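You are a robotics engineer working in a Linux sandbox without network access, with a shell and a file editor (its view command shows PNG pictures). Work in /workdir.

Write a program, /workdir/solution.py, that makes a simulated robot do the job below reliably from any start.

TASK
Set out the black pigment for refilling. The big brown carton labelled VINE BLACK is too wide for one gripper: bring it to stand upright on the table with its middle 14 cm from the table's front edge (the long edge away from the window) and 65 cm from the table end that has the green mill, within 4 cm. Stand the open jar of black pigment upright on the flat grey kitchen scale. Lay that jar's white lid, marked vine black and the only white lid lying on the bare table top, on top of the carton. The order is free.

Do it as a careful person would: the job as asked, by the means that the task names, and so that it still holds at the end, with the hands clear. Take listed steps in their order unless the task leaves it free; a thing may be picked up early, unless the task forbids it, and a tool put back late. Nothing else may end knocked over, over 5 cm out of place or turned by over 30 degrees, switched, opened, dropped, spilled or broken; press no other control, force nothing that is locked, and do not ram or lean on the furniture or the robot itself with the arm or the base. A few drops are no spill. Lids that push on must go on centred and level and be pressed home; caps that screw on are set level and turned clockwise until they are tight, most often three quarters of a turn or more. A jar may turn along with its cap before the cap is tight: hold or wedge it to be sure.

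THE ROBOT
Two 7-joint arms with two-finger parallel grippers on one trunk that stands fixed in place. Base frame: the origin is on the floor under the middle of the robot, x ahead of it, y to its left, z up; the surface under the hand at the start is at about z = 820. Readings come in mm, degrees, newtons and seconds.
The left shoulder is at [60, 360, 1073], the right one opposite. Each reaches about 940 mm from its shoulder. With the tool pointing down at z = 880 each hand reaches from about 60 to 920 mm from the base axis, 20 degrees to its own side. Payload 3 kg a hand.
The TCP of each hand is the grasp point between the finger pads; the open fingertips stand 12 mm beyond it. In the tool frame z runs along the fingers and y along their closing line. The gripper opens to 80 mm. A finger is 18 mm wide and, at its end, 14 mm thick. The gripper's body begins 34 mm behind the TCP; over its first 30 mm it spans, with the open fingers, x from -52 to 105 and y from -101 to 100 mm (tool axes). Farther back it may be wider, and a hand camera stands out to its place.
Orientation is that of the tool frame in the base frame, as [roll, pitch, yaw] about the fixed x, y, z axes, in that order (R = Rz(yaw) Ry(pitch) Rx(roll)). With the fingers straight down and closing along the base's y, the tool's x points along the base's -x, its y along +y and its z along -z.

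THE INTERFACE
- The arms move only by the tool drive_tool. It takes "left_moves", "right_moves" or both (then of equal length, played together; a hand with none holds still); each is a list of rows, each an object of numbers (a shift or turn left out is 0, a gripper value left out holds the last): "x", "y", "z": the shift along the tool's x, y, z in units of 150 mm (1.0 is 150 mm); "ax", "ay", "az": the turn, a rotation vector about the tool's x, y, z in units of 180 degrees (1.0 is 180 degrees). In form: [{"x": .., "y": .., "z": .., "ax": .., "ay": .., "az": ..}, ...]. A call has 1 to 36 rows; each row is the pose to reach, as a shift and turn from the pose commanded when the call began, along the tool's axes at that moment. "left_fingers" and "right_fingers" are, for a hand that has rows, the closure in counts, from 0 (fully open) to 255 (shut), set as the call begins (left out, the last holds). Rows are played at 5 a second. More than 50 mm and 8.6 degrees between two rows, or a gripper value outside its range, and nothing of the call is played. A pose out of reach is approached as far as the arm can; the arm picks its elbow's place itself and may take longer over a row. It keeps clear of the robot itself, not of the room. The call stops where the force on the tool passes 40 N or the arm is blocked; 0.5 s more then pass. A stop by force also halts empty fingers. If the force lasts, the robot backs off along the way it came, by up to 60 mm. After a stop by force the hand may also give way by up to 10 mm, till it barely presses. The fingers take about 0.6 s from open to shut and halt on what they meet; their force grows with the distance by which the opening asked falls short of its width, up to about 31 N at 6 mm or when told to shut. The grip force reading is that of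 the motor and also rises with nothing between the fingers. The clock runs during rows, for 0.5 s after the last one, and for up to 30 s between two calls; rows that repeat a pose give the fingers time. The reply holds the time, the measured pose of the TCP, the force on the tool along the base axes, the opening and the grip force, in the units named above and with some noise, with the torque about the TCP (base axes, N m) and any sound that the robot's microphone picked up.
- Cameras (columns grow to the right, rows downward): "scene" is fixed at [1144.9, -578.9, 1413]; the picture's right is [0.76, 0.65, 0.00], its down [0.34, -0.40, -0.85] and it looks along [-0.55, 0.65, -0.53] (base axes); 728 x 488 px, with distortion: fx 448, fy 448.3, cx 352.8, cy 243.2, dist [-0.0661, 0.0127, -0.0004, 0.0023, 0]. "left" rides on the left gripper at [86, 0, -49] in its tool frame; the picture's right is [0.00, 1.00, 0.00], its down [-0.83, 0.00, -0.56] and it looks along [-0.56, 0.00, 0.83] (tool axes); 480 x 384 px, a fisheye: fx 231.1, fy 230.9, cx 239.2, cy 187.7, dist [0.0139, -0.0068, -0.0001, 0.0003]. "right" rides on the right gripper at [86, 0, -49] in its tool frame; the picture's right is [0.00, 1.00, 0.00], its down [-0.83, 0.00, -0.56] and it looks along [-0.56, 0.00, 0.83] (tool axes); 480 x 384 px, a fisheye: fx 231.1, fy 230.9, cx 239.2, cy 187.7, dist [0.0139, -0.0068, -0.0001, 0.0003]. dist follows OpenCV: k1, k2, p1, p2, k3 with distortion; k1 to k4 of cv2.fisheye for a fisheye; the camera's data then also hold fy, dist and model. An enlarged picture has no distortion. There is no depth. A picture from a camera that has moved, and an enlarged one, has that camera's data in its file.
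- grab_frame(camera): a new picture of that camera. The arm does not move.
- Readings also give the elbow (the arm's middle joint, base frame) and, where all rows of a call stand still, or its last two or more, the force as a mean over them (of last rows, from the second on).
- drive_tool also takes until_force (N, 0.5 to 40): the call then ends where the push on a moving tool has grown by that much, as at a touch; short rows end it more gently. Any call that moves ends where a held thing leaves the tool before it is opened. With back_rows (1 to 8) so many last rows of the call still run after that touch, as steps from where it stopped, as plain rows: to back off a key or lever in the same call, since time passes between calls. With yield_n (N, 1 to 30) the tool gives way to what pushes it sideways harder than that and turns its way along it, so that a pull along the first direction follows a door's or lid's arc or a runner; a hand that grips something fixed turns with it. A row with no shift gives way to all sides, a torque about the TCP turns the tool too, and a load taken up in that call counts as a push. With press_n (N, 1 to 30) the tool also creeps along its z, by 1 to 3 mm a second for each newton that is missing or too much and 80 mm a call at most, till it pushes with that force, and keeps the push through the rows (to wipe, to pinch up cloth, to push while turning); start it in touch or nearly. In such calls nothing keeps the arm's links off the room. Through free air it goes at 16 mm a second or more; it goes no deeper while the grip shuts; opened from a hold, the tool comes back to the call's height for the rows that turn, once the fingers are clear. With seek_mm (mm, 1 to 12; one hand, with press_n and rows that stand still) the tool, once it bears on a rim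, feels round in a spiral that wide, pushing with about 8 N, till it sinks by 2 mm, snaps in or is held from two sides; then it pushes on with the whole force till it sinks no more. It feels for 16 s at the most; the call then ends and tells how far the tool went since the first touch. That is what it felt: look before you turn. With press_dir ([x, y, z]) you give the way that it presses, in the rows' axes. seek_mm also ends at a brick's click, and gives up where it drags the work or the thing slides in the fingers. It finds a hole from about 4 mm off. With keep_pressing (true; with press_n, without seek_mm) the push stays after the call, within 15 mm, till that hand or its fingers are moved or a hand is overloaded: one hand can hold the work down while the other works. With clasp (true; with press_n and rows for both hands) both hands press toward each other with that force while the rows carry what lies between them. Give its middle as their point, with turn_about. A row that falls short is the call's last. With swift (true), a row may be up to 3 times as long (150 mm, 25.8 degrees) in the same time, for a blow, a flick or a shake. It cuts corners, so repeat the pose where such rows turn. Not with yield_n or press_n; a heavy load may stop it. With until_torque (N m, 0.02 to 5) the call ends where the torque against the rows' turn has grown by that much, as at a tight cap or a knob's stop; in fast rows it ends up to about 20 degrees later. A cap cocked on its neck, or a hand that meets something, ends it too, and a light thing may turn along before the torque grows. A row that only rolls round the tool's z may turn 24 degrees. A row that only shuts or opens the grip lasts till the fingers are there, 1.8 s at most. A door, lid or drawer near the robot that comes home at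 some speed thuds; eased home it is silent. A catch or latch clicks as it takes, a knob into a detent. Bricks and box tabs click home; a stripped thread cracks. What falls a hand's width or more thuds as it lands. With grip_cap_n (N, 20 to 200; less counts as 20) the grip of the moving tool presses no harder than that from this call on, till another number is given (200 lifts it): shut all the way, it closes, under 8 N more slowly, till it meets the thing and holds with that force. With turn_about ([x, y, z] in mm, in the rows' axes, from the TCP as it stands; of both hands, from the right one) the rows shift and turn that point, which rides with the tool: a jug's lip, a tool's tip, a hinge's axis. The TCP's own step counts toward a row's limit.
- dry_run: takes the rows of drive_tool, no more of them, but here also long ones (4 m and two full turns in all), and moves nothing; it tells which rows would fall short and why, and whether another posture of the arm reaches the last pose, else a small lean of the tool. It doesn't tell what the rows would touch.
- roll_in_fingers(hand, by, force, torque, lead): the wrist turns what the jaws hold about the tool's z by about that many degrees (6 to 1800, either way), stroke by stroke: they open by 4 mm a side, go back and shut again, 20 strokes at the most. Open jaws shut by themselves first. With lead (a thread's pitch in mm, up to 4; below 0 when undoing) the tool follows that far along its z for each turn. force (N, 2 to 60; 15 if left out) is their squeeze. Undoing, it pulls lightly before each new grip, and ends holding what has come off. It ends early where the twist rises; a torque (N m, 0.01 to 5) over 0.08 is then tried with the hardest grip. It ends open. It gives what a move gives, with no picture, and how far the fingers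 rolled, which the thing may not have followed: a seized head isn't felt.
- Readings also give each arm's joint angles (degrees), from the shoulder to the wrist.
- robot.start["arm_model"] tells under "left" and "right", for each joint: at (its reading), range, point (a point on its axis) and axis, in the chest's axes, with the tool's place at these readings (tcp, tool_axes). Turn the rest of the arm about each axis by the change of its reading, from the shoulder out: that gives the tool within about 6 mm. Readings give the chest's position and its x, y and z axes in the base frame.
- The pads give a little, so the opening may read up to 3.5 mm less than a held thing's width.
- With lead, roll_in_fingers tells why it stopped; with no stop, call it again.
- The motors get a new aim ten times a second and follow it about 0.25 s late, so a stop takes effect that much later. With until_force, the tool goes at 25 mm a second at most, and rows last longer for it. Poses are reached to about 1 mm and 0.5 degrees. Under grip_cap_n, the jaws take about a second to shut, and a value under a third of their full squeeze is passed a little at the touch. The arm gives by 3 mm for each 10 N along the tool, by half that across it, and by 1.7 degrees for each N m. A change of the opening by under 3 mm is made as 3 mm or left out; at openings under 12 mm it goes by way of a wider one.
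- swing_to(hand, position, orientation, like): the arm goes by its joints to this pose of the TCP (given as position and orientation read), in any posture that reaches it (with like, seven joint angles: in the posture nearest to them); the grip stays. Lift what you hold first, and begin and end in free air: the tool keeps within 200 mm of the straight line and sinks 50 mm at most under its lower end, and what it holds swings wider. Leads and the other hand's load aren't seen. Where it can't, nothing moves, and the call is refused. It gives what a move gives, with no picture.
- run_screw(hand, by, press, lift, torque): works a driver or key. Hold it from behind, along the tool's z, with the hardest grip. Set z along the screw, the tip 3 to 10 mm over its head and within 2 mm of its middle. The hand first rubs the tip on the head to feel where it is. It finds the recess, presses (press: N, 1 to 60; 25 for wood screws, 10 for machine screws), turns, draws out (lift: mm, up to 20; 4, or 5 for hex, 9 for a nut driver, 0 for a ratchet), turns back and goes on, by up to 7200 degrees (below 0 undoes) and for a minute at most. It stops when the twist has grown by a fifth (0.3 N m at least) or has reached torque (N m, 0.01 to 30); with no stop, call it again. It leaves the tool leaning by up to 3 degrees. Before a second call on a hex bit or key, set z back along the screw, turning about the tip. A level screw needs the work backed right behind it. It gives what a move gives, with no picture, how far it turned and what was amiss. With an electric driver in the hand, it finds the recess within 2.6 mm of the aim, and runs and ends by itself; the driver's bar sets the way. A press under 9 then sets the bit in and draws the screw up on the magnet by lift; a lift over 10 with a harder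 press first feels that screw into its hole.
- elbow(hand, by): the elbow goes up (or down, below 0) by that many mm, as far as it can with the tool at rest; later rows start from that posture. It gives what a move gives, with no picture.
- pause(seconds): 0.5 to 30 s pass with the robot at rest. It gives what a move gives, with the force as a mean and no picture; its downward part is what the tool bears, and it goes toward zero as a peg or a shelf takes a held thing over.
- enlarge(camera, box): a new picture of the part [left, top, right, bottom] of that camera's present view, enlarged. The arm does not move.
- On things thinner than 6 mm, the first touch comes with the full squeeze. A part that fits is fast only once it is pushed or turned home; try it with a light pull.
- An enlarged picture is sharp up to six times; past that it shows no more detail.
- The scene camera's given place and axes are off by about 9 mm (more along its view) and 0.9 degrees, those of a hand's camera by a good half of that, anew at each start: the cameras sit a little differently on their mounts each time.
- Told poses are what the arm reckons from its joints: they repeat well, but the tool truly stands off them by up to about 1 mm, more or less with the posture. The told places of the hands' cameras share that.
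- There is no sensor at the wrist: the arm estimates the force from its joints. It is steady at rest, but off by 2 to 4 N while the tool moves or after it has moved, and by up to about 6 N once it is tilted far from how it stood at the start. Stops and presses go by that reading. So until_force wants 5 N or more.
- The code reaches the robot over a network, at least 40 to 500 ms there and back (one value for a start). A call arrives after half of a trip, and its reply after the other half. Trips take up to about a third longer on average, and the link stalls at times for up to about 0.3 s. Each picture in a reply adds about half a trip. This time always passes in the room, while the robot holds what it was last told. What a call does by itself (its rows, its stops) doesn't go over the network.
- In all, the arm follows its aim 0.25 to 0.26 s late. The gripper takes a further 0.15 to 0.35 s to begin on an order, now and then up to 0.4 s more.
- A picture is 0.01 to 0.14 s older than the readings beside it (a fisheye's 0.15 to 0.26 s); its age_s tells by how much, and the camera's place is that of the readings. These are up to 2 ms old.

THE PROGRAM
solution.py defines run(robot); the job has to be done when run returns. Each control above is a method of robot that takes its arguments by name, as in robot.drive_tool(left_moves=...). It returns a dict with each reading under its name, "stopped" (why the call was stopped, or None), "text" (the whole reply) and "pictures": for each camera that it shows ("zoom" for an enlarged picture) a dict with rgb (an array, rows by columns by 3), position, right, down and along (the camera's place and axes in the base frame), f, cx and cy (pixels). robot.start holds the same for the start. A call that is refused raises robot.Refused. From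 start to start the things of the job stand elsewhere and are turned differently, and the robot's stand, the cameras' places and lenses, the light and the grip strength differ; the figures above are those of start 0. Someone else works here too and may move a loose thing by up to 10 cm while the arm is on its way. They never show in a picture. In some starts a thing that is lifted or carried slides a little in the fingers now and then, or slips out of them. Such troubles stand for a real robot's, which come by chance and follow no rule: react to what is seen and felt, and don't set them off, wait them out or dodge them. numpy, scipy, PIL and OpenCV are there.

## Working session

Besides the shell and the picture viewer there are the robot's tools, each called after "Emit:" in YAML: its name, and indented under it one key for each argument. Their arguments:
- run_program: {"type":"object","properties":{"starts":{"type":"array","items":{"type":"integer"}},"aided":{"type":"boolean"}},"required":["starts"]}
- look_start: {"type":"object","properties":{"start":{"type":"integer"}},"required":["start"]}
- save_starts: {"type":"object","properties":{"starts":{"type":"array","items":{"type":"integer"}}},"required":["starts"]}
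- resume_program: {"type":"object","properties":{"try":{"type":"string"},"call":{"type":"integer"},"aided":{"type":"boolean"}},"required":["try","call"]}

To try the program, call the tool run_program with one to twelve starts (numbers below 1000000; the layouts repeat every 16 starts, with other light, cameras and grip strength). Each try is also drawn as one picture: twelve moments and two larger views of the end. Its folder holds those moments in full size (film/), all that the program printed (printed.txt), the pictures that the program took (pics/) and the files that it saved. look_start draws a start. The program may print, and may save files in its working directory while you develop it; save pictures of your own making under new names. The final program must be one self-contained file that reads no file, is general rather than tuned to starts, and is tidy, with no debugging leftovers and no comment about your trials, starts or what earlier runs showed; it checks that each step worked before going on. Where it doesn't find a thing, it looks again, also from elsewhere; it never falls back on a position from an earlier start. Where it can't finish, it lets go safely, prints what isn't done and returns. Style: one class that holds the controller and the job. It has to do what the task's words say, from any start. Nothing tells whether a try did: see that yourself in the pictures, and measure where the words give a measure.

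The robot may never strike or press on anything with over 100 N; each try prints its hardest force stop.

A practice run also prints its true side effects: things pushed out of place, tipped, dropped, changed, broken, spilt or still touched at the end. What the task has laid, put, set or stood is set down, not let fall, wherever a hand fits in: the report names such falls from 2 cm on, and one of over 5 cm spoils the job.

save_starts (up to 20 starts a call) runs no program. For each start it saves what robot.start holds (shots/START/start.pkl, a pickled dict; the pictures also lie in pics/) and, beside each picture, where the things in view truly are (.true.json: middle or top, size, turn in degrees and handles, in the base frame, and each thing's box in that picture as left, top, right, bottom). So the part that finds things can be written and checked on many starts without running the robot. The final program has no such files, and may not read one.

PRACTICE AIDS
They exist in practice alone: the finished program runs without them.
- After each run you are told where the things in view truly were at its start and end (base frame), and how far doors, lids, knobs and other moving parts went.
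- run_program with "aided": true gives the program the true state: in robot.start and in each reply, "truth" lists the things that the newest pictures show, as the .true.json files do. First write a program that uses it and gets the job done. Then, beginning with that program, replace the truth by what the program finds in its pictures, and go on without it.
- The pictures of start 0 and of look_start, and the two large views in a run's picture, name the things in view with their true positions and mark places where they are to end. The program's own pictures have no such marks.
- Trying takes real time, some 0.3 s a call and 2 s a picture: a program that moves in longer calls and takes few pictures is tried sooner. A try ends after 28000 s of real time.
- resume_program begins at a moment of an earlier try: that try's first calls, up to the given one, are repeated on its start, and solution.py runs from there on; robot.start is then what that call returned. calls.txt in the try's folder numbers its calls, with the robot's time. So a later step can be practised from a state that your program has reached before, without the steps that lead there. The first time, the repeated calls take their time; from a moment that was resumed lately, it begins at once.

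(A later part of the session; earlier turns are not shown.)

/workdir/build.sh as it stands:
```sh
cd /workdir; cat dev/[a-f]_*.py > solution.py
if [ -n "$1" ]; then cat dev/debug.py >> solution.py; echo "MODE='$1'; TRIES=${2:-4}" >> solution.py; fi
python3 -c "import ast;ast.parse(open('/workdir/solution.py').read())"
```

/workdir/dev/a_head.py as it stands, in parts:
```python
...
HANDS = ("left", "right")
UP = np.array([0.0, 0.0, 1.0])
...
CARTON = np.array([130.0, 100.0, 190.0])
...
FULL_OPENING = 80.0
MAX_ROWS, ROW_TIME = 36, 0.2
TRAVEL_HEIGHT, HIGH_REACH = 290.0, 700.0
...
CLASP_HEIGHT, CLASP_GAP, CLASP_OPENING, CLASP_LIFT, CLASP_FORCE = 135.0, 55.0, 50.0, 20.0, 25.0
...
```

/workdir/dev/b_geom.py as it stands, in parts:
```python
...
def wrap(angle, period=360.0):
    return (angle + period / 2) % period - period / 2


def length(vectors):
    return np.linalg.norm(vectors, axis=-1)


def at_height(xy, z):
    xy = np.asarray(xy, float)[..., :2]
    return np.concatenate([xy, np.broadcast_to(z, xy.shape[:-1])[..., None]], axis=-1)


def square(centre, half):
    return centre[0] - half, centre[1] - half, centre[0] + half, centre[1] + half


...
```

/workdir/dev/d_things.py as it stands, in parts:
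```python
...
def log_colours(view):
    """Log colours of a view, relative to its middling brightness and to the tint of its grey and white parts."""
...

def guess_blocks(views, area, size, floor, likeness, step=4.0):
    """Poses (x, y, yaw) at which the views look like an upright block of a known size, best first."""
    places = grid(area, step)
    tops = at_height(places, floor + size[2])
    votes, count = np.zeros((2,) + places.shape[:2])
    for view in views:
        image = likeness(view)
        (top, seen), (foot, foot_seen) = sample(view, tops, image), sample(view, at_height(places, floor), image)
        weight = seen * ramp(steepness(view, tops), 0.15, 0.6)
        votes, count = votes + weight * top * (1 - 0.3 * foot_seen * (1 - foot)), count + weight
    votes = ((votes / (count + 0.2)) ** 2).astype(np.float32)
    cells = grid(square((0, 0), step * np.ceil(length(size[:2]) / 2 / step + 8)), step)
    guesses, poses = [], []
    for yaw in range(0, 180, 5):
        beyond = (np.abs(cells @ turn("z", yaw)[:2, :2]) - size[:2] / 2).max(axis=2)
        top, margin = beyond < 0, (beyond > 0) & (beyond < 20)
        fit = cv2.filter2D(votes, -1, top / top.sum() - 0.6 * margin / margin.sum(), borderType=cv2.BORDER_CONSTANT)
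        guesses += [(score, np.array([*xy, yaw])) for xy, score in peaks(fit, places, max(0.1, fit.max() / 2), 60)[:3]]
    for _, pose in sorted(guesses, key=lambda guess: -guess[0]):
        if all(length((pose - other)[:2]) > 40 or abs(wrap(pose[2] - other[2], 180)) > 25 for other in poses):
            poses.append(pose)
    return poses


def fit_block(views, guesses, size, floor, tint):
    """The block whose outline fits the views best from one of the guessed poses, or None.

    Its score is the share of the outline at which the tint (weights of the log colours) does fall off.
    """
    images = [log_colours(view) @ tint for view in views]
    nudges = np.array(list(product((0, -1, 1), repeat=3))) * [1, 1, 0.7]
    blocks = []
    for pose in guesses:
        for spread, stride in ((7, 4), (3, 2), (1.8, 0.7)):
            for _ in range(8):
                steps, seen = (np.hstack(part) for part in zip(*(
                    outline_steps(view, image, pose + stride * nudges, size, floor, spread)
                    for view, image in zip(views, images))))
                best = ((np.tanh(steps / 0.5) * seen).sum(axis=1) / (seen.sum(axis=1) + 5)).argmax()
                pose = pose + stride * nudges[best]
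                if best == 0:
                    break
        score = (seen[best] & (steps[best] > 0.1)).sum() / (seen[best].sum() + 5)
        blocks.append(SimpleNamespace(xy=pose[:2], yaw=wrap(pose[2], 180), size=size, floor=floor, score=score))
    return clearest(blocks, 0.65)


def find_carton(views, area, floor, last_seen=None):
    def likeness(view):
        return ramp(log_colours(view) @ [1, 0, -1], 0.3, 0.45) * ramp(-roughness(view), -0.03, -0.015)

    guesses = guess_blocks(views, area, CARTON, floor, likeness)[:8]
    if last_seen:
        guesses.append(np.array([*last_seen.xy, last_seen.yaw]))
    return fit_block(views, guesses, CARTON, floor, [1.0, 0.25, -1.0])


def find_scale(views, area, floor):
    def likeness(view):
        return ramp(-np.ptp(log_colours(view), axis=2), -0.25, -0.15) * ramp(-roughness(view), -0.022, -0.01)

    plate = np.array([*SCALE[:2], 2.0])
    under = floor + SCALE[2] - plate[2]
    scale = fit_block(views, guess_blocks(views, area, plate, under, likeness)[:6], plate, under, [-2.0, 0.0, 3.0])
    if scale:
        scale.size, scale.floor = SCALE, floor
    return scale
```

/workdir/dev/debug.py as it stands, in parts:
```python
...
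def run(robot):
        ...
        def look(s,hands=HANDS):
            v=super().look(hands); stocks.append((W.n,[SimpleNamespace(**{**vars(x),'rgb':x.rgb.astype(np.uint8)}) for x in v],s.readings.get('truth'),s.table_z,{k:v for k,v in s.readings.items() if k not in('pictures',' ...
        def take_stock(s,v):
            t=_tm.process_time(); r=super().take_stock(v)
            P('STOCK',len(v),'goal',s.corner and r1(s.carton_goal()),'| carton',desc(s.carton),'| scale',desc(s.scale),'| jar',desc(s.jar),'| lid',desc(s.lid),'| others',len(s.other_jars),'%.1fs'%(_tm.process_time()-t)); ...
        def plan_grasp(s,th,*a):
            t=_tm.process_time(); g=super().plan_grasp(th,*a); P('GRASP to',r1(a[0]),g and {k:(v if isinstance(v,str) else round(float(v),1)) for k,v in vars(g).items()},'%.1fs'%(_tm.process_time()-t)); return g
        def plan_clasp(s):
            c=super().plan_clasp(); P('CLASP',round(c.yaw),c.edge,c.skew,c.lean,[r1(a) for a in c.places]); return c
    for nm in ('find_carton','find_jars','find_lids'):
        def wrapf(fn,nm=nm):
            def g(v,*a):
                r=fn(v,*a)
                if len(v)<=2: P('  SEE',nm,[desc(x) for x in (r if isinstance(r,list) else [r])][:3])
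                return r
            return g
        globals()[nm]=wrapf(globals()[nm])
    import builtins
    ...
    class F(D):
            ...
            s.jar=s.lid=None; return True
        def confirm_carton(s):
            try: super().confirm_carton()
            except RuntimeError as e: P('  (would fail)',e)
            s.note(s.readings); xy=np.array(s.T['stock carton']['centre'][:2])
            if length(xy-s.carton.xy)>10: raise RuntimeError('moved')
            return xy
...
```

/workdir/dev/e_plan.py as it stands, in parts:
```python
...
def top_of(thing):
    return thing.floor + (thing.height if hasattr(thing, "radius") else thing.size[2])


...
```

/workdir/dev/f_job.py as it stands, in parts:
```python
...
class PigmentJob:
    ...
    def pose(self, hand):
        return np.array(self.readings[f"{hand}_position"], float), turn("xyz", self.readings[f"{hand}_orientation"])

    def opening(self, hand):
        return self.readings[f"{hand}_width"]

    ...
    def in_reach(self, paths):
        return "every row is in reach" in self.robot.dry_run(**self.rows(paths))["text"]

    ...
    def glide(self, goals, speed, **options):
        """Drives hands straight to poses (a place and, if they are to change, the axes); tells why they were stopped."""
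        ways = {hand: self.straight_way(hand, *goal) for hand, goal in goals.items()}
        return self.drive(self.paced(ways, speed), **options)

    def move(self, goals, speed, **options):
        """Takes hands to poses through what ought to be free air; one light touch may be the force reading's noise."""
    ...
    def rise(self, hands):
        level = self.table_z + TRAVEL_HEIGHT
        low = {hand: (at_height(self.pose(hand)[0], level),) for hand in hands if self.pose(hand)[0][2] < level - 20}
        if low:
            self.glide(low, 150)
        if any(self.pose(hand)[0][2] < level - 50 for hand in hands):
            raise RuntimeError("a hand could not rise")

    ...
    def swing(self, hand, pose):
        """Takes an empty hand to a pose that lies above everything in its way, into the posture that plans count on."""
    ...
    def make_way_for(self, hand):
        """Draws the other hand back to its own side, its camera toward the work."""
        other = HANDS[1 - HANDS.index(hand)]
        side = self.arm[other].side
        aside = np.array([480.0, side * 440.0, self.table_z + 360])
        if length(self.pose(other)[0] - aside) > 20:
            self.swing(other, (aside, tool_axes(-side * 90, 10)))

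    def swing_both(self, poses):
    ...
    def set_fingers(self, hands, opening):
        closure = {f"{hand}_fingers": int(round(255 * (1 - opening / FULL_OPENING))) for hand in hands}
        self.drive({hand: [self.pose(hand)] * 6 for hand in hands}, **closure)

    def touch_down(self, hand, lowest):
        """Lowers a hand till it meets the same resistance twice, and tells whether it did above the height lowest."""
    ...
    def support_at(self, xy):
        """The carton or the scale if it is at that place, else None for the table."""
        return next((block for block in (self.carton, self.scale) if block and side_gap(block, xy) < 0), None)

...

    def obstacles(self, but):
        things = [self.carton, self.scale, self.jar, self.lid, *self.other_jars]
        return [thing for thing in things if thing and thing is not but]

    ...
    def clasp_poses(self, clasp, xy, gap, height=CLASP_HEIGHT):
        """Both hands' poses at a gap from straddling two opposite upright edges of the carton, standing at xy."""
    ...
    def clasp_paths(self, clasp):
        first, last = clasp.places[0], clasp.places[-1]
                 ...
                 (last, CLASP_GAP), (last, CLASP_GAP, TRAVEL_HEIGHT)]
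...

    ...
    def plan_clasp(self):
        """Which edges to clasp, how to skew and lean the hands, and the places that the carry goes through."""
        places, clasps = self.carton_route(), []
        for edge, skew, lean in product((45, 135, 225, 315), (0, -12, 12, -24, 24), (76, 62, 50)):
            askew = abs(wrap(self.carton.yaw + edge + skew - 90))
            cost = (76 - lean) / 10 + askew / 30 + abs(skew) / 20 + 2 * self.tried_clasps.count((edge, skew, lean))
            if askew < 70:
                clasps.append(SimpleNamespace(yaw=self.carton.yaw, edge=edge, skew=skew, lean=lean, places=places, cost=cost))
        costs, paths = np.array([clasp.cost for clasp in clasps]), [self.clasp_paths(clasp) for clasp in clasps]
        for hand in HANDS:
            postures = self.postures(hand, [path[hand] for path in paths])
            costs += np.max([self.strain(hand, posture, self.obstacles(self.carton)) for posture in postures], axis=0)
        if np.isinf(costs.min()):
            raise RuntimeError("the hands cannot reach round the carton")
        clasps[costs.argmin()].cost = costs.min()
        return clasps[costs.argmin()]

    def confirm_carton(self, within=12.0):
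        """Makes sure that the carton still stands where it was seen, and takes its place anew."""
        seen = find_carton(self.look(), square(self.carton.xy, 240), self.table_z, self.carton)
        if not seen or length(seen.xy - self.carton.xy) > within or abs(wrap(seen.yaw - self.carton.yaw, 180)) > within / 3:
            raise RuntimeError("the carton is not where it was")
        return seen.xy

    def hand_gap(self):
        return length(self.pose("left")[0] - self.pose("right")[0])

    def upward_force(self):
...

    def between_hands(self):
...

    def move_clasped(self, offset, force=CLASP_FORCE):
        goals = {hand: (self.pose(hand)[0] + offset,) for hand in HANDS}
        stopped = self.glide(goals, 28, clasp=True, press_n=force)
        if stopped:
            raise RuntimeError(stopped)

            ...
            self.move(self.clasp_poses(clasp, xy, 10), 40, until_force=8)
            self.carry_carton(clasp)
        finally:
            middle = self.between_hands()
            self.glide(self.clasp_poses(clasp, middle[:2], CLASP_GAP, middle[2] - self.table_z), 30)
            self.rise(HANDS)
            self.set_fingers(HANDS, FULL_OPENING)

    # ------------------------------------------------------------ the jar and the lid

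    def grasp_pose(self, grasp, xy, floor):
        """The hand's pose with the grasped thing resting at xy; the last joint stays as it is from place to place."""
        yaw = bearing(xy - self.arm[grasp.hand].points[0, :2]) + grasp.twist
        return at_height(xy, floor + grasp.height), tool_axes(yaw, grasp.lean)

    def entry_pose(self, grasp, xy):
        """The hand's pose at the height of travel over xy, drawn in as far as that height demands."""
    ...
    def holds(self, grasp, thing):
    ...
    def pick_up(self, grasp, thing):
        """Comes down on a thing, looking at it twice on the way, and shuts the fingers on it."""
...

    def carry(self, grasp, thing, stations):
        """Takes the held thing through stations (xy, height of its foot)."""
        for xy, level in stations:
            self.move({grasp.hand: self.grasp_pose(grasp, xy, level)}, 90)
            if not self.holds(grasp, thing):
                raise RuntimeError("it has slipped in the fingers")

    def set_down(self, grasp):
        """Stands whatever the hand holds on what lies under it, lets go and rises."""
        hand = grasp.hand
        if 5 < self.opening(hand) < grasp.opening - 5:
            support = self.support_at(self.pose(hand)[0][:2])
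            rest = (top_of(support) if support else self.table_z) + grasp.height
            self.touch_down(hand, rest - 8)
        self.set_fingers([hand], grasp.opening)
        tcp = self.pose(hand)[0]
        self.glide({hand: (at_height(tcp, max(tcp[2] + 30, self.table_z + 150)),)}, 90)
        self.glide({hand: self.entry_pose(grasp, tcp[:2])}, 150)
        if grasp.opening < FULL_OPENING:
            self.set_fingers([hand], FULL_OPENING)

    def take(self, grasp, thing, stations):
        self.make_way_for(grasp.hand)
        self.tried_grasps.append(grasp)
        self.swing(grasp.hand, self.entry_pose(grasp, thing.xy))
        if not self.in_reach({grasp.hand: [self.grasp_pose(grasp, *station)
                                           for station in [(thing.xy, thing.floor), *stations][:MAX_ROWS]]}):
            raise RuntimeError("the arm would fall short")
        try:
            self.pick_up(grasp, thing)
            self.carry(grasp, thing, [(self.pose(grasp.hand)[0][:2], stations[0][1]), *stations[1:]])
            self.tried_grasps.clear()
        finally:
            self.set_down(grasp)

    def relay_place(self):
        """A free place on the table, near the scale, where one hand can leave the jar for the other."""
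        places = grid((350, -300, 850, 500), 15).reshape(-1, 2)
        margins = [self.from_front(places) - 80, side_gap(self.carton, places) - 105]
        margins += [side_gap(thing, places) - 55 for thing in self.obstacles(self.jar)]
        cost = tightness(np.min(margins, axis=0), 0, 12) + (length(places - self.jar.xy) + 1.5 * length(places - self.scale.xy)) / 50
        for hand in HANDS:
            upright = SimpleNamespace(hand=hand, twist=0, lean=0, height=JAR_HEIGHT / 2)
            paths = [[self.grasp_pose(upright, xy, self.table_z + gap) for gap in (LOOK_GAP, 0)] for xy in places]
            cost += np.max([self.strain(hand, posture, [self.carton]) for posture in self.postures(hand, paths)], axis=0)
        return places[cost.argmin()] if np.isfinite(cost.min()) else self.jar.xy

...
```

```bash
cd /workdir; ls runs; for d in runs/012_*; do echo $d; cut -c1-260 $d/log.txt | head -70; done
```

```text
002_start1
003_start1
004_start3
005_start3
006_start9
007_start2
007_start8
007_start9
008_start7
009_start0
009_start1
009_start11
009_start12
009_start13
009_start14
009_start2
009_start31
009_start4
009_start5
010_start0
011_start2
011_start6
012_start6
012_start9
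runs/012_start6
CLASP 50 45 0 76 [[569.0, 288.0], [556.8, 191.0], [544.5, 94.0], [532.2, -3.0], [520.0, -100.0]]
  #1 t2 swing L [568.9, 413.9, 1110.5] dq [5, 0, -6, 0, 0, 1, 0]  carton [569, 288, 915] y-130 t0 jar [799, 452, 843] y161 t0 lid [750, 10, 825] y-90 t0
  #2 t5 swing R [569.7, 162.0, 1110.1] dq [0, 0, 0, 0, 0, 0, 0] 
  #3 dry every row is in reach
  SEE find_carton ['[566.3, 290.7] z820 s0.79 y50.7']
  #7 t15 n21 l_force=10 L[568.9, 413.9, 954.9] F[-2, -2, -2] w80.0 R[568.1, 162.5, 955.0] F[-3, -1, 6] w80.0 
  SEE find_carton ['[565.7, 290.0] z820 s0.73 y51.3']
  #11 t18 n6 fingers=96 fingers=96 L[568.9, 413.9, 955.0] F[-2, -2, -2] w50.0 R[568.1, 162.5, 955.0] F[-3, -1, 6] w50.0 
  #12 t22 n11 l_force=8 L[572.5, 368.5, 954.3] F[-1, 0, 0] w50.0 R[565.4, 206.7, 954.6] F[-1, -2, 5] w50.0 
  #13 t23 n6 clasp=True press_n=8 L[573.1, 358.7, 954.9] F[-1, 4, -2] w50.4 R[564.9, 217.2, 953.7] F[-6, -10, 6] w50.8 
  #14 t26 n6 clasp=True press_n=25.0 L[573.6, 359.0, 955.4] F[3, 22, -1] w51.6 R[567.1, 219.2, 951.8] F[-12, -26, 5] w52.0  carton [571, 289, 915] y-129 t0
  #15 t28 n9 clasp=True press_n=25.0 L[573.8, 358.9, 975.1] F[3, 22, -3] w51.6 R[567.2, 218.9, 971.1] F[-13, -26, 2] w51.2 
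  #16 t33 n23 clasp=True press_n=25.0 L[559.4, 264.3, 975.1] F[5, 29, 1] w51.6 R[553.7, 124.2, 972.7] F[-7, -20, 4] w51.2  carton [557, 195, 915] y-128 t0
PRINT The carton has slid down between the hands.
  #17 t34 n6 clasp=True press_n=3 L[556.9, 267.0, 975.5] F[-6, 7, -2] w41.2 R[553.5, 115.9, 972.8] F[-3, -10, 6] w41.6 STOP stopped in row 3 (left hand): the held thing left the tool; the commanded pose is now the measured one carton [556, 192, 915] y-127 t0
  #18 t38 n14  L[555.5, 313.3, 973.7] F[-2, -4, -1] w50.4 R[554.6, 70.3, 973.9] F[-2, 0, 5] w50.0 
  #19 t40 n10  L[555.4, 314.0, 1110.4] F[-2, -3, -2] w50.4 R[554.3, 70.5, 1110.4] F[-2, 1, 3] w50.0 
  #20 t43 n6 fingers=0 fingers=0 L[555.4, 314.0, 1110.4] F[-2, -2, -3] w80.0 R[554.2, 70.5, 1110.4] F[-2, 1, 3] w80.0 
PRINT Setback with the carton at its place: stopped in row 3 (left hand): the held thing left the tool; the commanded pose is now the measured one
CLASP 53 45 -12 76 [[556.0, 192.0], [544.0, 94.7], [532.0, -2.7], [520.0, -100.0]]
  #21 t44 swing L [557.3, 319.0, 1109.8] dq [-5, 0, 5, 0, 0, 0, 0] 
  #22 t45 swing R [555.2, 65.4, 1109.4] dq [-2, 0, 2, 0, 0, 0, 0] 
  #23 dry every row is in reach
  SEE find_carton ['[554.0, 194.1] z820 s0.79 y53.2']
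  #27 t54 n21 l_force=10 L[557.0, 318.9, 955.5] F[-2, -1, 0] w80.0 R[554.8, 64.4, 955.4] F[-1, 0, 5] w80.0 
  SEE find_carton ['[553.3, 193.3] z820 s0.77 y53.9']
  #31 t58 n6 fingers=96 fingers=96 L[556.9, 318.9, 955.0] F[-2, -2, -1] w50.0 R[554.8, 64.4, 955.4] F[-1, 0, 5] w50.0 
  #32 t61 n11 l_force=8 L[563.4, 274.1, 955.1] F[-2, -2, -2] w50.0 R[549.2, 109.6, 955.2] F[-1, -1, 4] w50.0 
  #33 t63 n6 clasp=True press_n=8 L[563.3, 265.2, 955.2] F[-3, 4, -2] w50.0 R[549.5, 118.0, 954.0] F[-5, -12, 5] w50.4 
  #34 t65 n6 clasp=True press_n=25.0 L[565.6, 265.3, 955.3] F[6, 21, -4] w51.2 R[550.1, 121.7, 953.9] F[-14, -28, 8] w51.2  carton [558, 194, 915] y-129 t0
  #35 t67 n9 clasp=True press_n=25.0 L[566.9, 265.2, 972.9] F[11, 23, -12] w51.6 R[550.0, 122.9, 967.0] F[-15, -25, -8] w51.2  carton [559, 196, 930] y-130 t2
  #36 t72 n23 clasp=True press_n=25.0 L[550.2, 165.8, 973.2] F[11, 24, -13] w52.0 R[531.9, 24.4, 966.4] F[-14, -24, -7] w51.2  carton [542, 97, 930] y-131 t2
  #37 t77 n23 clasp=True press_n=25.0 L[538.4, 69.1, 973.6] F[10, 24, -10] w52.0 R[520.1, -72.7, 966.2] F[-14, -24, -6] w51.2  carton [530, 1, 930] y-131 t3
  #38 t83 n23 clasp=True press_n=25.0 L[526.9, -28.9, 972.9] F[10, 25, -10] w52.0 R[508.4, -170.6, 966.3] F[-13, -25, -7] w51.2  carton [519, -97, 929] y-131 t2
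  #39 t84 n6 clasp=True press_n=25.0 L[526.7, -29.0, 969.3] F[10, 24, -10] w52.0 R[508.2, -170.7, 962.7] F[-13, -26, -7] w51.2  carton [518, -98, 926] y-131 t2
  #40 t86 n6 clasp=True press_n=25.0 L[527.4, -29.2, 965.9] F[10, 24, -10] w51.6 R[508.5, -170.6, 958.3] F[-13, -26, -5] w51.2  carton [519, -97, 922] y-131 t3
  #41 t88 n6 clasp=True press_n=25.0 L[526.9, -29.4, 961.1] F[11, 24, -8] w51.6 R[508.4, -171.1, 954.6] F[-14, -25, -6] w51.2  carton [519, -98, 918] y-131 t2
  #42 t90 n6 clasp=True press_n=25.0 L[527.7, -27.8, 958.9] F[10, 26, -5] w52.0 R[509.1, -169.4, 954.3] F[-14, -23, 5] w51.2  carton [519, -97, 917] y-131 t1
  #43 t91 n6 clasp=True press_n=3 L[523.3, -25.8, 958.2] F[-3, 2, -2] w49.2 R[508.4, -172.4, 954.1] F[-2, 0, 3] w50.0 STOP stopped in row 3 (left hand): the held thing left the tool; the commanded pose is now the measured one carton [516, -98, 915] y-127 t0
  #44 t94 n15  L[517.2, 26.3, 957.6] F[-2, -4, -3] w48.8 R[514.7, -226.1, 956.8] F[-3, -1, 6] w50.0 
  #45 t97 n11  L[516.2, 25.9, 1109.4] F[-3, -1, -2] w48.8 R[514.5, -225.8, 1109.5] F[0, 1, 3] w50.0 
  #46 t99 n6 fingers=0 fingers=0 L[516.3, 25.8, 1109.3] F[-4, -1, -2] w80.0 R[514.6, -225.9, 1109.4] F[0, 1, 3] w80.0 
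PRINT Setback with the carton at its place: stopped in row 3 (left hand): the held thing left the tool; the commanded pose is now the measured one
PRINT Not done: the lid on the carton; the jar on the scale
real 160
runs/012_start9
CLASP -3 135 -24 76 [[606.0, 67.0], [588.0, -16.5], [570.0, -100.0]]
  #1 t3 swing L [525.1, 164.2, 1109.9] dq [-1, 0, 1, 0, 0, 0, 0]  carton [606, 67, 915] y177 t0 jar [784, 467, 843] y-42 t0 lid [800, 10, 825] y-90 t0
  #2 t6 swing R [686.6, -30.0, 1110.1] dq [0, 0, 0, 0, 0, 0, 0] 
  #3 dry every row is in reach
  SEE find_carton ['[609.3, 64.4] z820 s0.88 y-2.5']
  #7 t15 n21 l_force=10 L[525.9, 164.3, 955.2] F[0, -3, 0] w80.0 R[685.9, -30.1, 954.7] F[4, 3, 2] w80.0  carton [684, 100, 915] y176 t0
  SEE find_carton ['[689.3, 89.7] z820 s0.70 y-16.1']
  (would fail) the carton is not where it was
  #11 t18 n6  L[525.9, 164.2, 955.2] F[0, -2, 0] w80.0 R[687.1, -30.5, 954.8] F[2, 2, 2] w80.0 
  #12 t21 n11  L[525.4, 165.3, 1109.6] F[0, -2, -2] w80.0 R[687.0, -30.1, 1110.4] F[4, 3, 2] w80.0 
  #13 t23 n6 fingers=0 fingers=0 L[525.5, 165.3, 1109.5] F[0, -2, -2] w80.0 R[687.1, -30.1, 1110.3] F[4, 4, 2] w80.0 
PRINT Setback with the carton at its place: moved
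CLASP -4 135 -24 62 [[684.0, 100.0], [627.0, 10.0], [570.0, -80.0], [570.0, -100.0]]
  #14 t24 swing L [605.1, 199.4, 1110.0] dq [8, 0, -8, 0, -1, 0, 0] 
  #15 t26 swing R [763.3, 1.0, 1109.5] dq [0, 0, -1, 0, 0, 0, 0] 
  #16 dry every row is in reach
  SEE find_carton ['[687.4, 98.0] z820 s0.88 y-2.1']
  #20 t35 n21 l_force=10 L[605.2, 199.2, 955.2] F[1, -2, 1] w80.0 R[762.7, 1.1, 955.1] F[4, 2, 1] w80.0 
  SEE find_carton ['[686.0, 99.4] z820 s0.84 y-1.3']
  #24 t39 n6 fingers=96 fingers=96 L[605.2, 199.2, 955.2] F[1, -2, 1] w50.0 R[762.8, 1.1, 955.1] F[4, 2, 2] w50.0 
  #25 t42 n11 l_force=8 L[634.4, 164.4, 954.1] F[0, -1, -2] w50.0 R[732.8, 35.9, 954.7] F[2, 2, 0] w50.0 
  #26 t44 n6 clasp=True press_n=8 L[640.6, 158.4, 954.8] F[-8, 6, 0] w50.5 R[727.3, 41.6, 955.2] F[8, -3, 0] w49.7 
  #27 t46 n6 clasp=True press_n=25.0 L[644.1, 157.3, 954.9] F[-20, 19, 3] w51.8 R[727.8, 40.4, 955.5] F[19, -14, 1] w50.8  carton [686, 99, 915] y176 t0
  #28 t48 n9 clasp=True press_n=25.0 L[645.4, 155.4, 967.5] F[-15, 18, -13] w52.2 R[728.7, 38.5, 970.2] F[19, -17, -9] w51.1  carton [687, 96, 928] y175 t1
  #29 t54 n24 clasp=True press_n=25.0 L[586.4, 67.9, 968.3] F[-12, 19, -11] w52.4 R[669.4, -48.6, 970.5] F[19, -18, -8] w51.5  carton [628, 9, 929] y175 t1
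  #30 t59 n25 clasp=True press_n=25.0 L[527.9, -21.7, 967.2] F[-13, 20, -12] w52.6 R[611.0, -138.2, 970.4] F[19, -18, -8] w51.6  carton [570, -81, 928] y175 t1
  #31 t62 n9 clasp=True press_n=25.0 L[528.6, -41.8, 967.3] F[-14, 22, -14] w52.6 R[611.5, -158.0, 970.0] F[17, -18, -10] w51.6  carton [570, -100, 928] y175 t1
  #32 t63 n6 clasp=True press_n=25.0 L[528.6, -42.1, 963.4] F[-14, 19, -12] w52.6 R[611.3, -158.5, 967.1] F[17, -19, -9] w51.6  carton [570, -101, 924] y175 t2
  #33 t65 n6 clasp=True press_n=25.0 L[528.8, -42.2, 959.7] F[-14, 19, -12] w52.6 R[611.6, -158.5, 962.9] F[17, -20, -9] w51.6  carton [571, -101, 920] y175 t1
  #34 t67 n6 clasp=True press_n=25.0 L[528.3, -41.9, 956.2] F[-12, 19, -11] w52.6 R[611.2, -158.1, 959.0] F[18, -19, -7] w51.6  carton [570, -100, 917] y175 t1
  #35 t69 n6 clasp=True press_n=25.0 L[528.9, -43.0, 955.6] F[-15, 19, -4] w52.6 R[611.9, -159.3, 956.4] F[18, -22, -3] w51.7  carton [570, -101, 915] y175 t0
  #36 t70 n6 clasp=True press_n=25.0 L[529.0, -43.1, 955.4] F[-14, 19, 4] w52.6 R[611.9, -159.4, 956.2] F[15, -21, 6] w51.7 
  #37 t72 n6 clasp=True press_n=3 L[525.5, -41.1, 955.3] F[3, 1, 0] w50.5 R[612.4, -157.5, 956.0] F[0, -8, 7] w51.5  carton [570, -99, 915] y176 t0
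  #38 t76 n14  L[489.4, -1.5, 956.0] F[2, -2, -1] w50.0 R[646.8, -193.7, 953.0] F[3, 3, 2] w50.0 
  #39 t78 n11  L[490.1, -1.6, 1109.7] F[2, -2, -2] w50.0 R[645.8, -194.0, 1109.8] F[4, 2, 0] w50.0 
  #40 t80 n6 fingers=0 fingers=0 L[490.2, -1.7, 1109.7] F[2, -2, -2] w80.0 R[645.9, -194.0, 1109.7] F[4, 2, 0] w80.0 
PRINT Not done: the lid on the carton; the jar on the scale
real 135
```

View /workdir/start0/pics/000_scene.png

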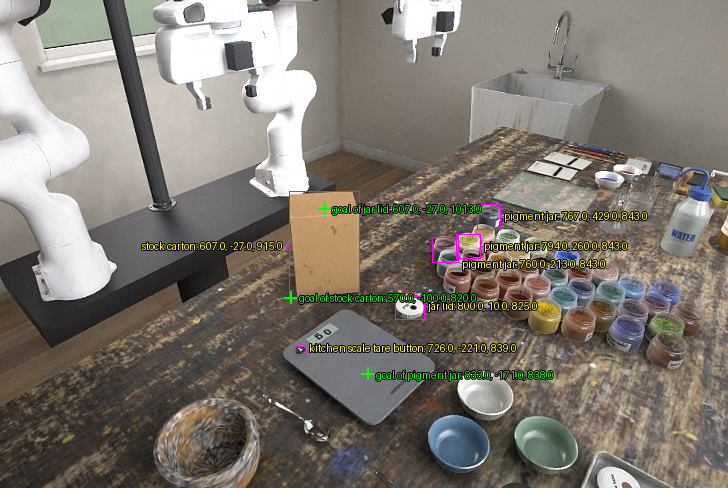

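```bash
cd /workdir; python3 - <<'EOF'
import re
p='dev/f_job.py'; s=open(p).read()

s=s.replace("""        clasps[costs.argmin()].cost = costs.min()
""","")
s=s.replace("""product((45, 135, 225, 315), (0, -12, 12, -24, 24), (76, 62, 50)):""","""product((45, 135, 225, 315), (-16, 16, -24, 24, -8, 8), (76, 62, 50)):""")
s=s.replace("""askew / 30 + abs(skew) / 20 + 2""","""askew / 30 + abs(abs(skew) - 18) / 8 + 2""")

old=s[s.index("    def confirm_carton"):s.index("    def hand_gap")]
new='''    def confirm_carton(self, within=12.0):
        """Makes sure that the carton still stands where it was seen, and takes its place anew."""
        seen = self.find_again(self.carton)
        if not seen or length(seen.xy - self.carton.xy) > within or abs(wrap(seen.yaw - self.carton.yaw, 180)) > within / 3:
            raise RuntimeError("the carton is not where it was")
        return seen.xy

'''
s=s.replace(old,new)

s=s.replace('''    def obstacles(self, but):
''','''    def find_again(self, block):
        """The carton or the scale as the hands see it from where they are, near its last place, or None."""
        finder = find_carton if block is self.carton else find_scale
        return finder(self.look(), square(block.xy, 240), self.table_z, block)

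    def obstacles(self, but):
''')

old=s[s.index("    def move_clasped"):s.index("    # ------------------------------------------------------------ the jar and the lid")]
new='''    def shift_clasped(self, offset, force=CLASP_FORCE):
        """Shifts both hands while they press toward each other; tells why they were stopped."""
        return self.glide({hand: (self.pose(hand)[0] + offset,) for hand in HANDS}, 28, clasp=True, press_n=force)

    def carry_carton(self, clasp):
        """Clasps the carton, takes it along just over the table for as long as the clasp holds, and stands it down."""
        unloaded = self.upward_force()
        trouble = self.shift_clasped(0, 8) or self.shift_clasped(0)
        gap, touching = self.hand_gap(), self.clasp_poses(clasp, clasp.places[0], 0)
        if abs(gap - length(touching["left"][0] - touching["right"][0])) > 12:
            trouble = "the hands did not meet the carton's edges"
        trouble = trouble or self.shift_clasped(CLASP_LIFT * UP)
        for xy in clasp.places[1:]:
            trouble = trouble or self.shift_clasped(at_height(xy - self.between_hands()[:2], 0.0))
            if abs(self.hand_gap() - gap) > 8:
                trouble = trouble or "the carton has shifted between the hands"
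        for _ in range(int(CLASP_LIFT / 4) + 1):
            if unloaded - self.upward_force() < 5:
                break
            self.shift_clasped(-4 * UP)
        self.shift_clasped(0, 6)
        if trouble:
            raise RuntimeError(trouble)

    def set_out_carton(self):
        clasp = self.plan_clasp()
        self.tried_clasps.append((clasp.edge, clasp.skew, clasp.lean))
        self.swing_both(self.clasp_poses(clasp, self.carton.xy, CLASP_GAP, TRAVEL_HEIGHT))
        if not self.in_reach(self.clasp_paths(clasp)):
            raise RuntimeError("the arms would fall short")
        xy = self.confirm_carton()
        try:
            self.move(self.clasp_poses(clasp, xy, CLASP_GAP), 50, until_force=10)
            xy = self.confirm_carton()
            self.set_fingers(HANDS, CLASP_OPENING)
            self.move(self.clasp_poses(clasp, xy, 10), 40, until_force=8)
            self.carry_carton(clasp)
        finally:
            self.set_fingers(HANDS, FULL_OPENING)
            middle = self.between_hands()
            self.glide(self.clasp_poses(clasp, middle[:2], CLASP_GAP, middle[2] - self.table_z), 30)
            self.rise(HANDS)

'''
s=s.replace(old,new)

old=s[s.index("    def carry(self"):s.index("    def relay_place")]
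new='''    def carry(self, grasp, thing, stations):
        """Takes the held thing through stations (xy, height of its foot)."""
        for xy, level in stations:
            self.move({grasp.hand: self.grasp_pose(grasp, xy, level)}, 90)
            if not self.holds(grasp, thing):
                raise RuntimeError("it has slipped in the fingers")

    def stand_down(self, grasp):
        """Lowers the held thing onto what ought to lie under it, and tells whether it came to rest."""
        support = self.support_at(self.pose(grasp.hand)[0][:2])
        return self.touch_down(grasp.hand, (top_of(support) if support else self.table_z) + grasp.height - 8)

    def deliver(self, grasp, thing, stations):
        """Stands the held thing down at the last station, or where its support has been moved to from there."""
        self.carry(grasp, thing, stations)
        xy, level = stations[-1]
        support = self.support_at(xy)
        for _ in range(3):
            seen = support and self.find_again(support)
            if seen and length(seen.xy - xy) > 15:
                xy = support.xy = seen.xy
                support.yaw = seen.yaw
                self.carry(grasp, thing, [(xy, level)])
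            if self.stand_down(grasp):
                return
            self.carry(grasp, thing, [(xy, level)])
        self.carry(grasp, thing, stations[::-1])
        raise RuntimeError("nothing was felt under it")

    def let_go(self, grasp):
        hand = grasp.hand
        self.set_fingers([hand], grasp.opening)
        tcp = self.pose(hand)[0]
        self.glide({hand: (at_height(tcp, max(tcp[2] + 30, self.table_z + 150)),)}, 90)
        self.glide({hand: self.entry_pose(grasp, tcp[:2])}, 150)
        if grasp.opening < FULL_OPENING:
            self.set_fingers([hand], FULL_OPENING)

    def take(self, grasp, thing, stations):
        """Picks a thing up and takes it through stations; whatever happens, it is stood down before the hand opens."""
        hand = grasp.hand
        self.make_way_for(hand)
        self.tried_grasps.append(grasp)
        self.swing(hand, self.entry_pose(grasp, thing.xy))
        if not self.in_reach({hand: [self.grasp_pose(grasp, *station)
                                     for station in [(thing.xy, thing.floor), *stations][:MAX_ROWS]]}):
            raise RuntimeError("the arm would fall short")
        try:
            self.pick_up(grasp, thing)
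            self.deliver(grasp, thing, [(self.pose(hand)[0][:2], stations[0][1]), *stations[1:]])
            self.tried_grasps.clear()
        except (RuntimeError, self.robot.Refused):
            if 5 < self.opening(hand) < grasp.opening - 5:
                self.stand_down(grasp)
            raise
        finally:
            self.let_go(grasp)

'''
s=s.replace(old,new)
open(p,'w').write(s)

p='dev/d_things.py'; s=open(p).read()
old=s[s.index("def fit_block"):s.index("    images = [log_colours(view) @ tint")]
s=s.replace('''    guesses = guess_blocks(views, area, CARTON, floor, likeness)[:8]
    if last_seen:
        guesses.append(np.array([*last_seen.xy, last_seen.yaw]))
    return fit_block(views, guesses, CARTON, floor, [1.0, 0.25, -1.0])
''','''    guesses = guess_blocks(views, area, CARTON, floor, likeness, last_seen)
    return fit_block(views, guesses[:8], CARTON, floor, [1.0, 0.25, -1.0])
''')
s=s.replace("def find_scale(views, area, floor):","def find_scale(views, area, floor, last_seen=None):")
s=s.replace('''    scale = fit_block(views, guess_blocks(views, area, plate, under, likeness)[:6], plate, under, [-2.0, 0.0, 3.0])
''','''    guesses = guess_blocks(views, area, plate, under, likeness, last_seen)
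    scale = fit_block(views, guesses[:6], plate, under, [-2.0, 0.0, 3.0])
''')
s=s.replace('''def guess_blocks(views, area, size, floor, likeness, step=4.0):
    """Poses (x, y, yaw) at which the views look like an upright block of a known size, best first."""''','''def guess_blocks(views, area, size, floor, likeness, last_seen, step=4.0):
    """Poses (x, y, yaw) for an upright block of a known size: its last one, then where the views look most like it."""''')
s=s.replace("    guesses, poses = [], []\n","    guesses, poses = [], [np.array([*last_seen.xy, last_seen.yaw])] if last_seen else []\n")
open(p,'w').write(s)

p='dev/debug.py'; s=open(p).read()
s=s.replace("for nm in ('find_carton','find_jars','find_lids'):","for nm in ('find_carton','find_jars','find_lids','find_scale'):")
open(p,'w').write(s)
EOF
bash build.sh d 3
```

```text
(no output)
```

Emit:
run_program:
  starts: [0,9]
  aided: true

```text
start 0: the program ran to its end; ended at 399 s after 180 calls; force stops 0; side effects: none; picture: runs/013_start0/film.png
truly, at the start (base frame, mm): stock carton middle [607.0, -27.0, 915.0], turned -132.0 degrees; table front top [555.0, 250.0, 820.0], turned -90.0 degrees; pigment jar middle [767.0, 429.0, 843.0], turned 137.0 degrees; kitchen scale pan top [833.0, -171.0, 838.0], turned -93.0 degrees; jar lid middle [800.0, 10.0, 825.0], turned -90.0 degrees; pigment jar middle [760.0, 213.0, 843.0], turned 85.0 degrees; kitchen scale tare button middle [726.0, -221.0, 839.0], slid to -0.0 (shut 0.0, open 2.0); pigment jar middle [794.0, 260.0, 843.0], turned -70.0 degrees
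truly, at the end (base frame, mm): stock carton middle [574.0, -98.0, 915.0], turned -134.0 degrees; table front top [555.0, 250.0, 820.0], turned -90.0 degrees; pigment jar middle [819.0, -172.0, 861.0], turned 86.0 degrees; kitchen scale pan top [833.0, -171.0, 838.0], turned -93.0 degrees; jar lid middle [575.0, -95.0, 1015.0], turned -107.0 degrees; mortar middle [800.0, -450.0, 865.0], turned -90.0 degrees; kitchen scale tare button middle [726.0, -221.0, 839.0], slid to -0.0 (shut 0.0, open 2.0); mill crank middle [926.0, -610.0, 1049.0], turned to 0.0 degrees (shut 0.0, open 360.0); teaspoon middle [810.0, -315.0, 827.0], turned 2.0 degrees; kitchen scale middle [815.0, -170.0, 829.0], turned -93.0 degrees; pigment jar middle [760.0, 213.0, 843.0], turned 85.0 degrees; pestle middle [760.0, -630.0, 839.0], turned -78.0 degrees; pigment jar middle [802.0, 321.0, 843.0], turned -170.0 degrees; pigment jar middle [794.0, 260.0, 843.0], turned -70.0 degrees; pigment jar middle [798.0, 171.0, 843.0], turned 170.0 degrees; pigment jar middle [847.0, 278.0, 843.0], turned -80.0 degrees
truly, parts that move: kitchen scale tare button slides from 0 (shut) to 2 (open) mm: -0 at the start, -0 to -0 on the way, -0 at the end; mill crank turns from 0 (shut) to 360 (open) degrees: 0 at the start, 0 to 0 on the way, 0 at the end
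Looking from where the hands got to: it found no way there; nothing moved
Looking from where the hands got to: it found no way there; nothing moved
Done.

start 9: the program ran to its end; ended at 322 s after 160 calls; force stops 0; side effects: none; picture: runs/013_start9/film.png
truly, at the start (base frame, mm): stock carton middle [606.0, 67.0, 915.0], turned 177.0 degrees; table front top [555.0, 250.0, 820.0], turned -90.0 degrees; pigment jar middle [784.0, 467.0, 843.0], turned -42.0 degrees; kitchen scale pan top [833.0, -171.0, 838.0], turned -93.0 degrees; jar lid middle [800.0, 10.0, 825.0], turned -90.0 degrees; pigment jar middle [802.0, 321.0, 843.0], turned -170.0 degrees; pigment jar middle [760.0, 213.0, 843.0], turned 85.0 degrees; pigment jar middle [794.0, 260.0, 843.0], turned -70.0 degrees; kitchen scale tare button middle [726.0, -220.0, 839.0], slid to -0.0 (shut 0.0, open 2.0); pigment jar middle [847.0, 278.0, 843.0], turned -80.0 degrees; pigment jar middle [858.0, 336.0, 843.0], turned 170.0 degrees; pigment jar middle [830.0, 217.0, 843.0], turned -110.0 degrees; pigment jar middle [798.0, 171.0, 843.0], turned 170.0 degrees
truly, at the end (base frame, mm): stock carton middle [570.0, -96.0, 915.0], turned 176.0 degrees; table front top [555.0, 250.0, 820.0], turned -90.0 degrees; pigment jar middle [813.0, -170.0, 861.0], turned -94.0 degrees; kitchen scale pan top [833.0, -171.0, 838.0], turned -93.0 degrees; jar lid middle [571.0, -96.0, 1015.0], turned -108.0 degrees; pigment jar middle [760.0, 213.0, 843.0], turned 85.0 degrees; pigment jar middle [798.0, 171.0, 843.0], turned 170.0 degrees; pigment jar middle [838.0, 132.0, 843.0], turned -50.0 degrees; pigment jar middle [794.0, 260.0, 843.0], turned -70.0 degrees; pigment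 jar middle [830.0, 217.0, 843.0], turned -110.0 degrees; pigment jar middle [871.0, 178.0, 843.0], turned -70.0 degrees; kitchen scale tare button middle [726.0, -220.0, 839.0], slid to -0.0 (shut 0.0, open 2.0); pigment jar middle [802.0, 321.0, 843.0], turned -170.0 degrees; pigment jar middle [847.0, 278.0, 843.0], turned -80.0 degrees; pigment jar middle [902.0, 132.0, 843.0], turned 10.0 degrees; pigment jar middle [885.0, 233.0, 843.0], turned -150.0 degrees
truly, parts that move: kitchen scale tare button slides from 0 (shut) to 2 (open) mm: -0 at the start, -0 to -0 on the way, -0 at the end
Done.
```

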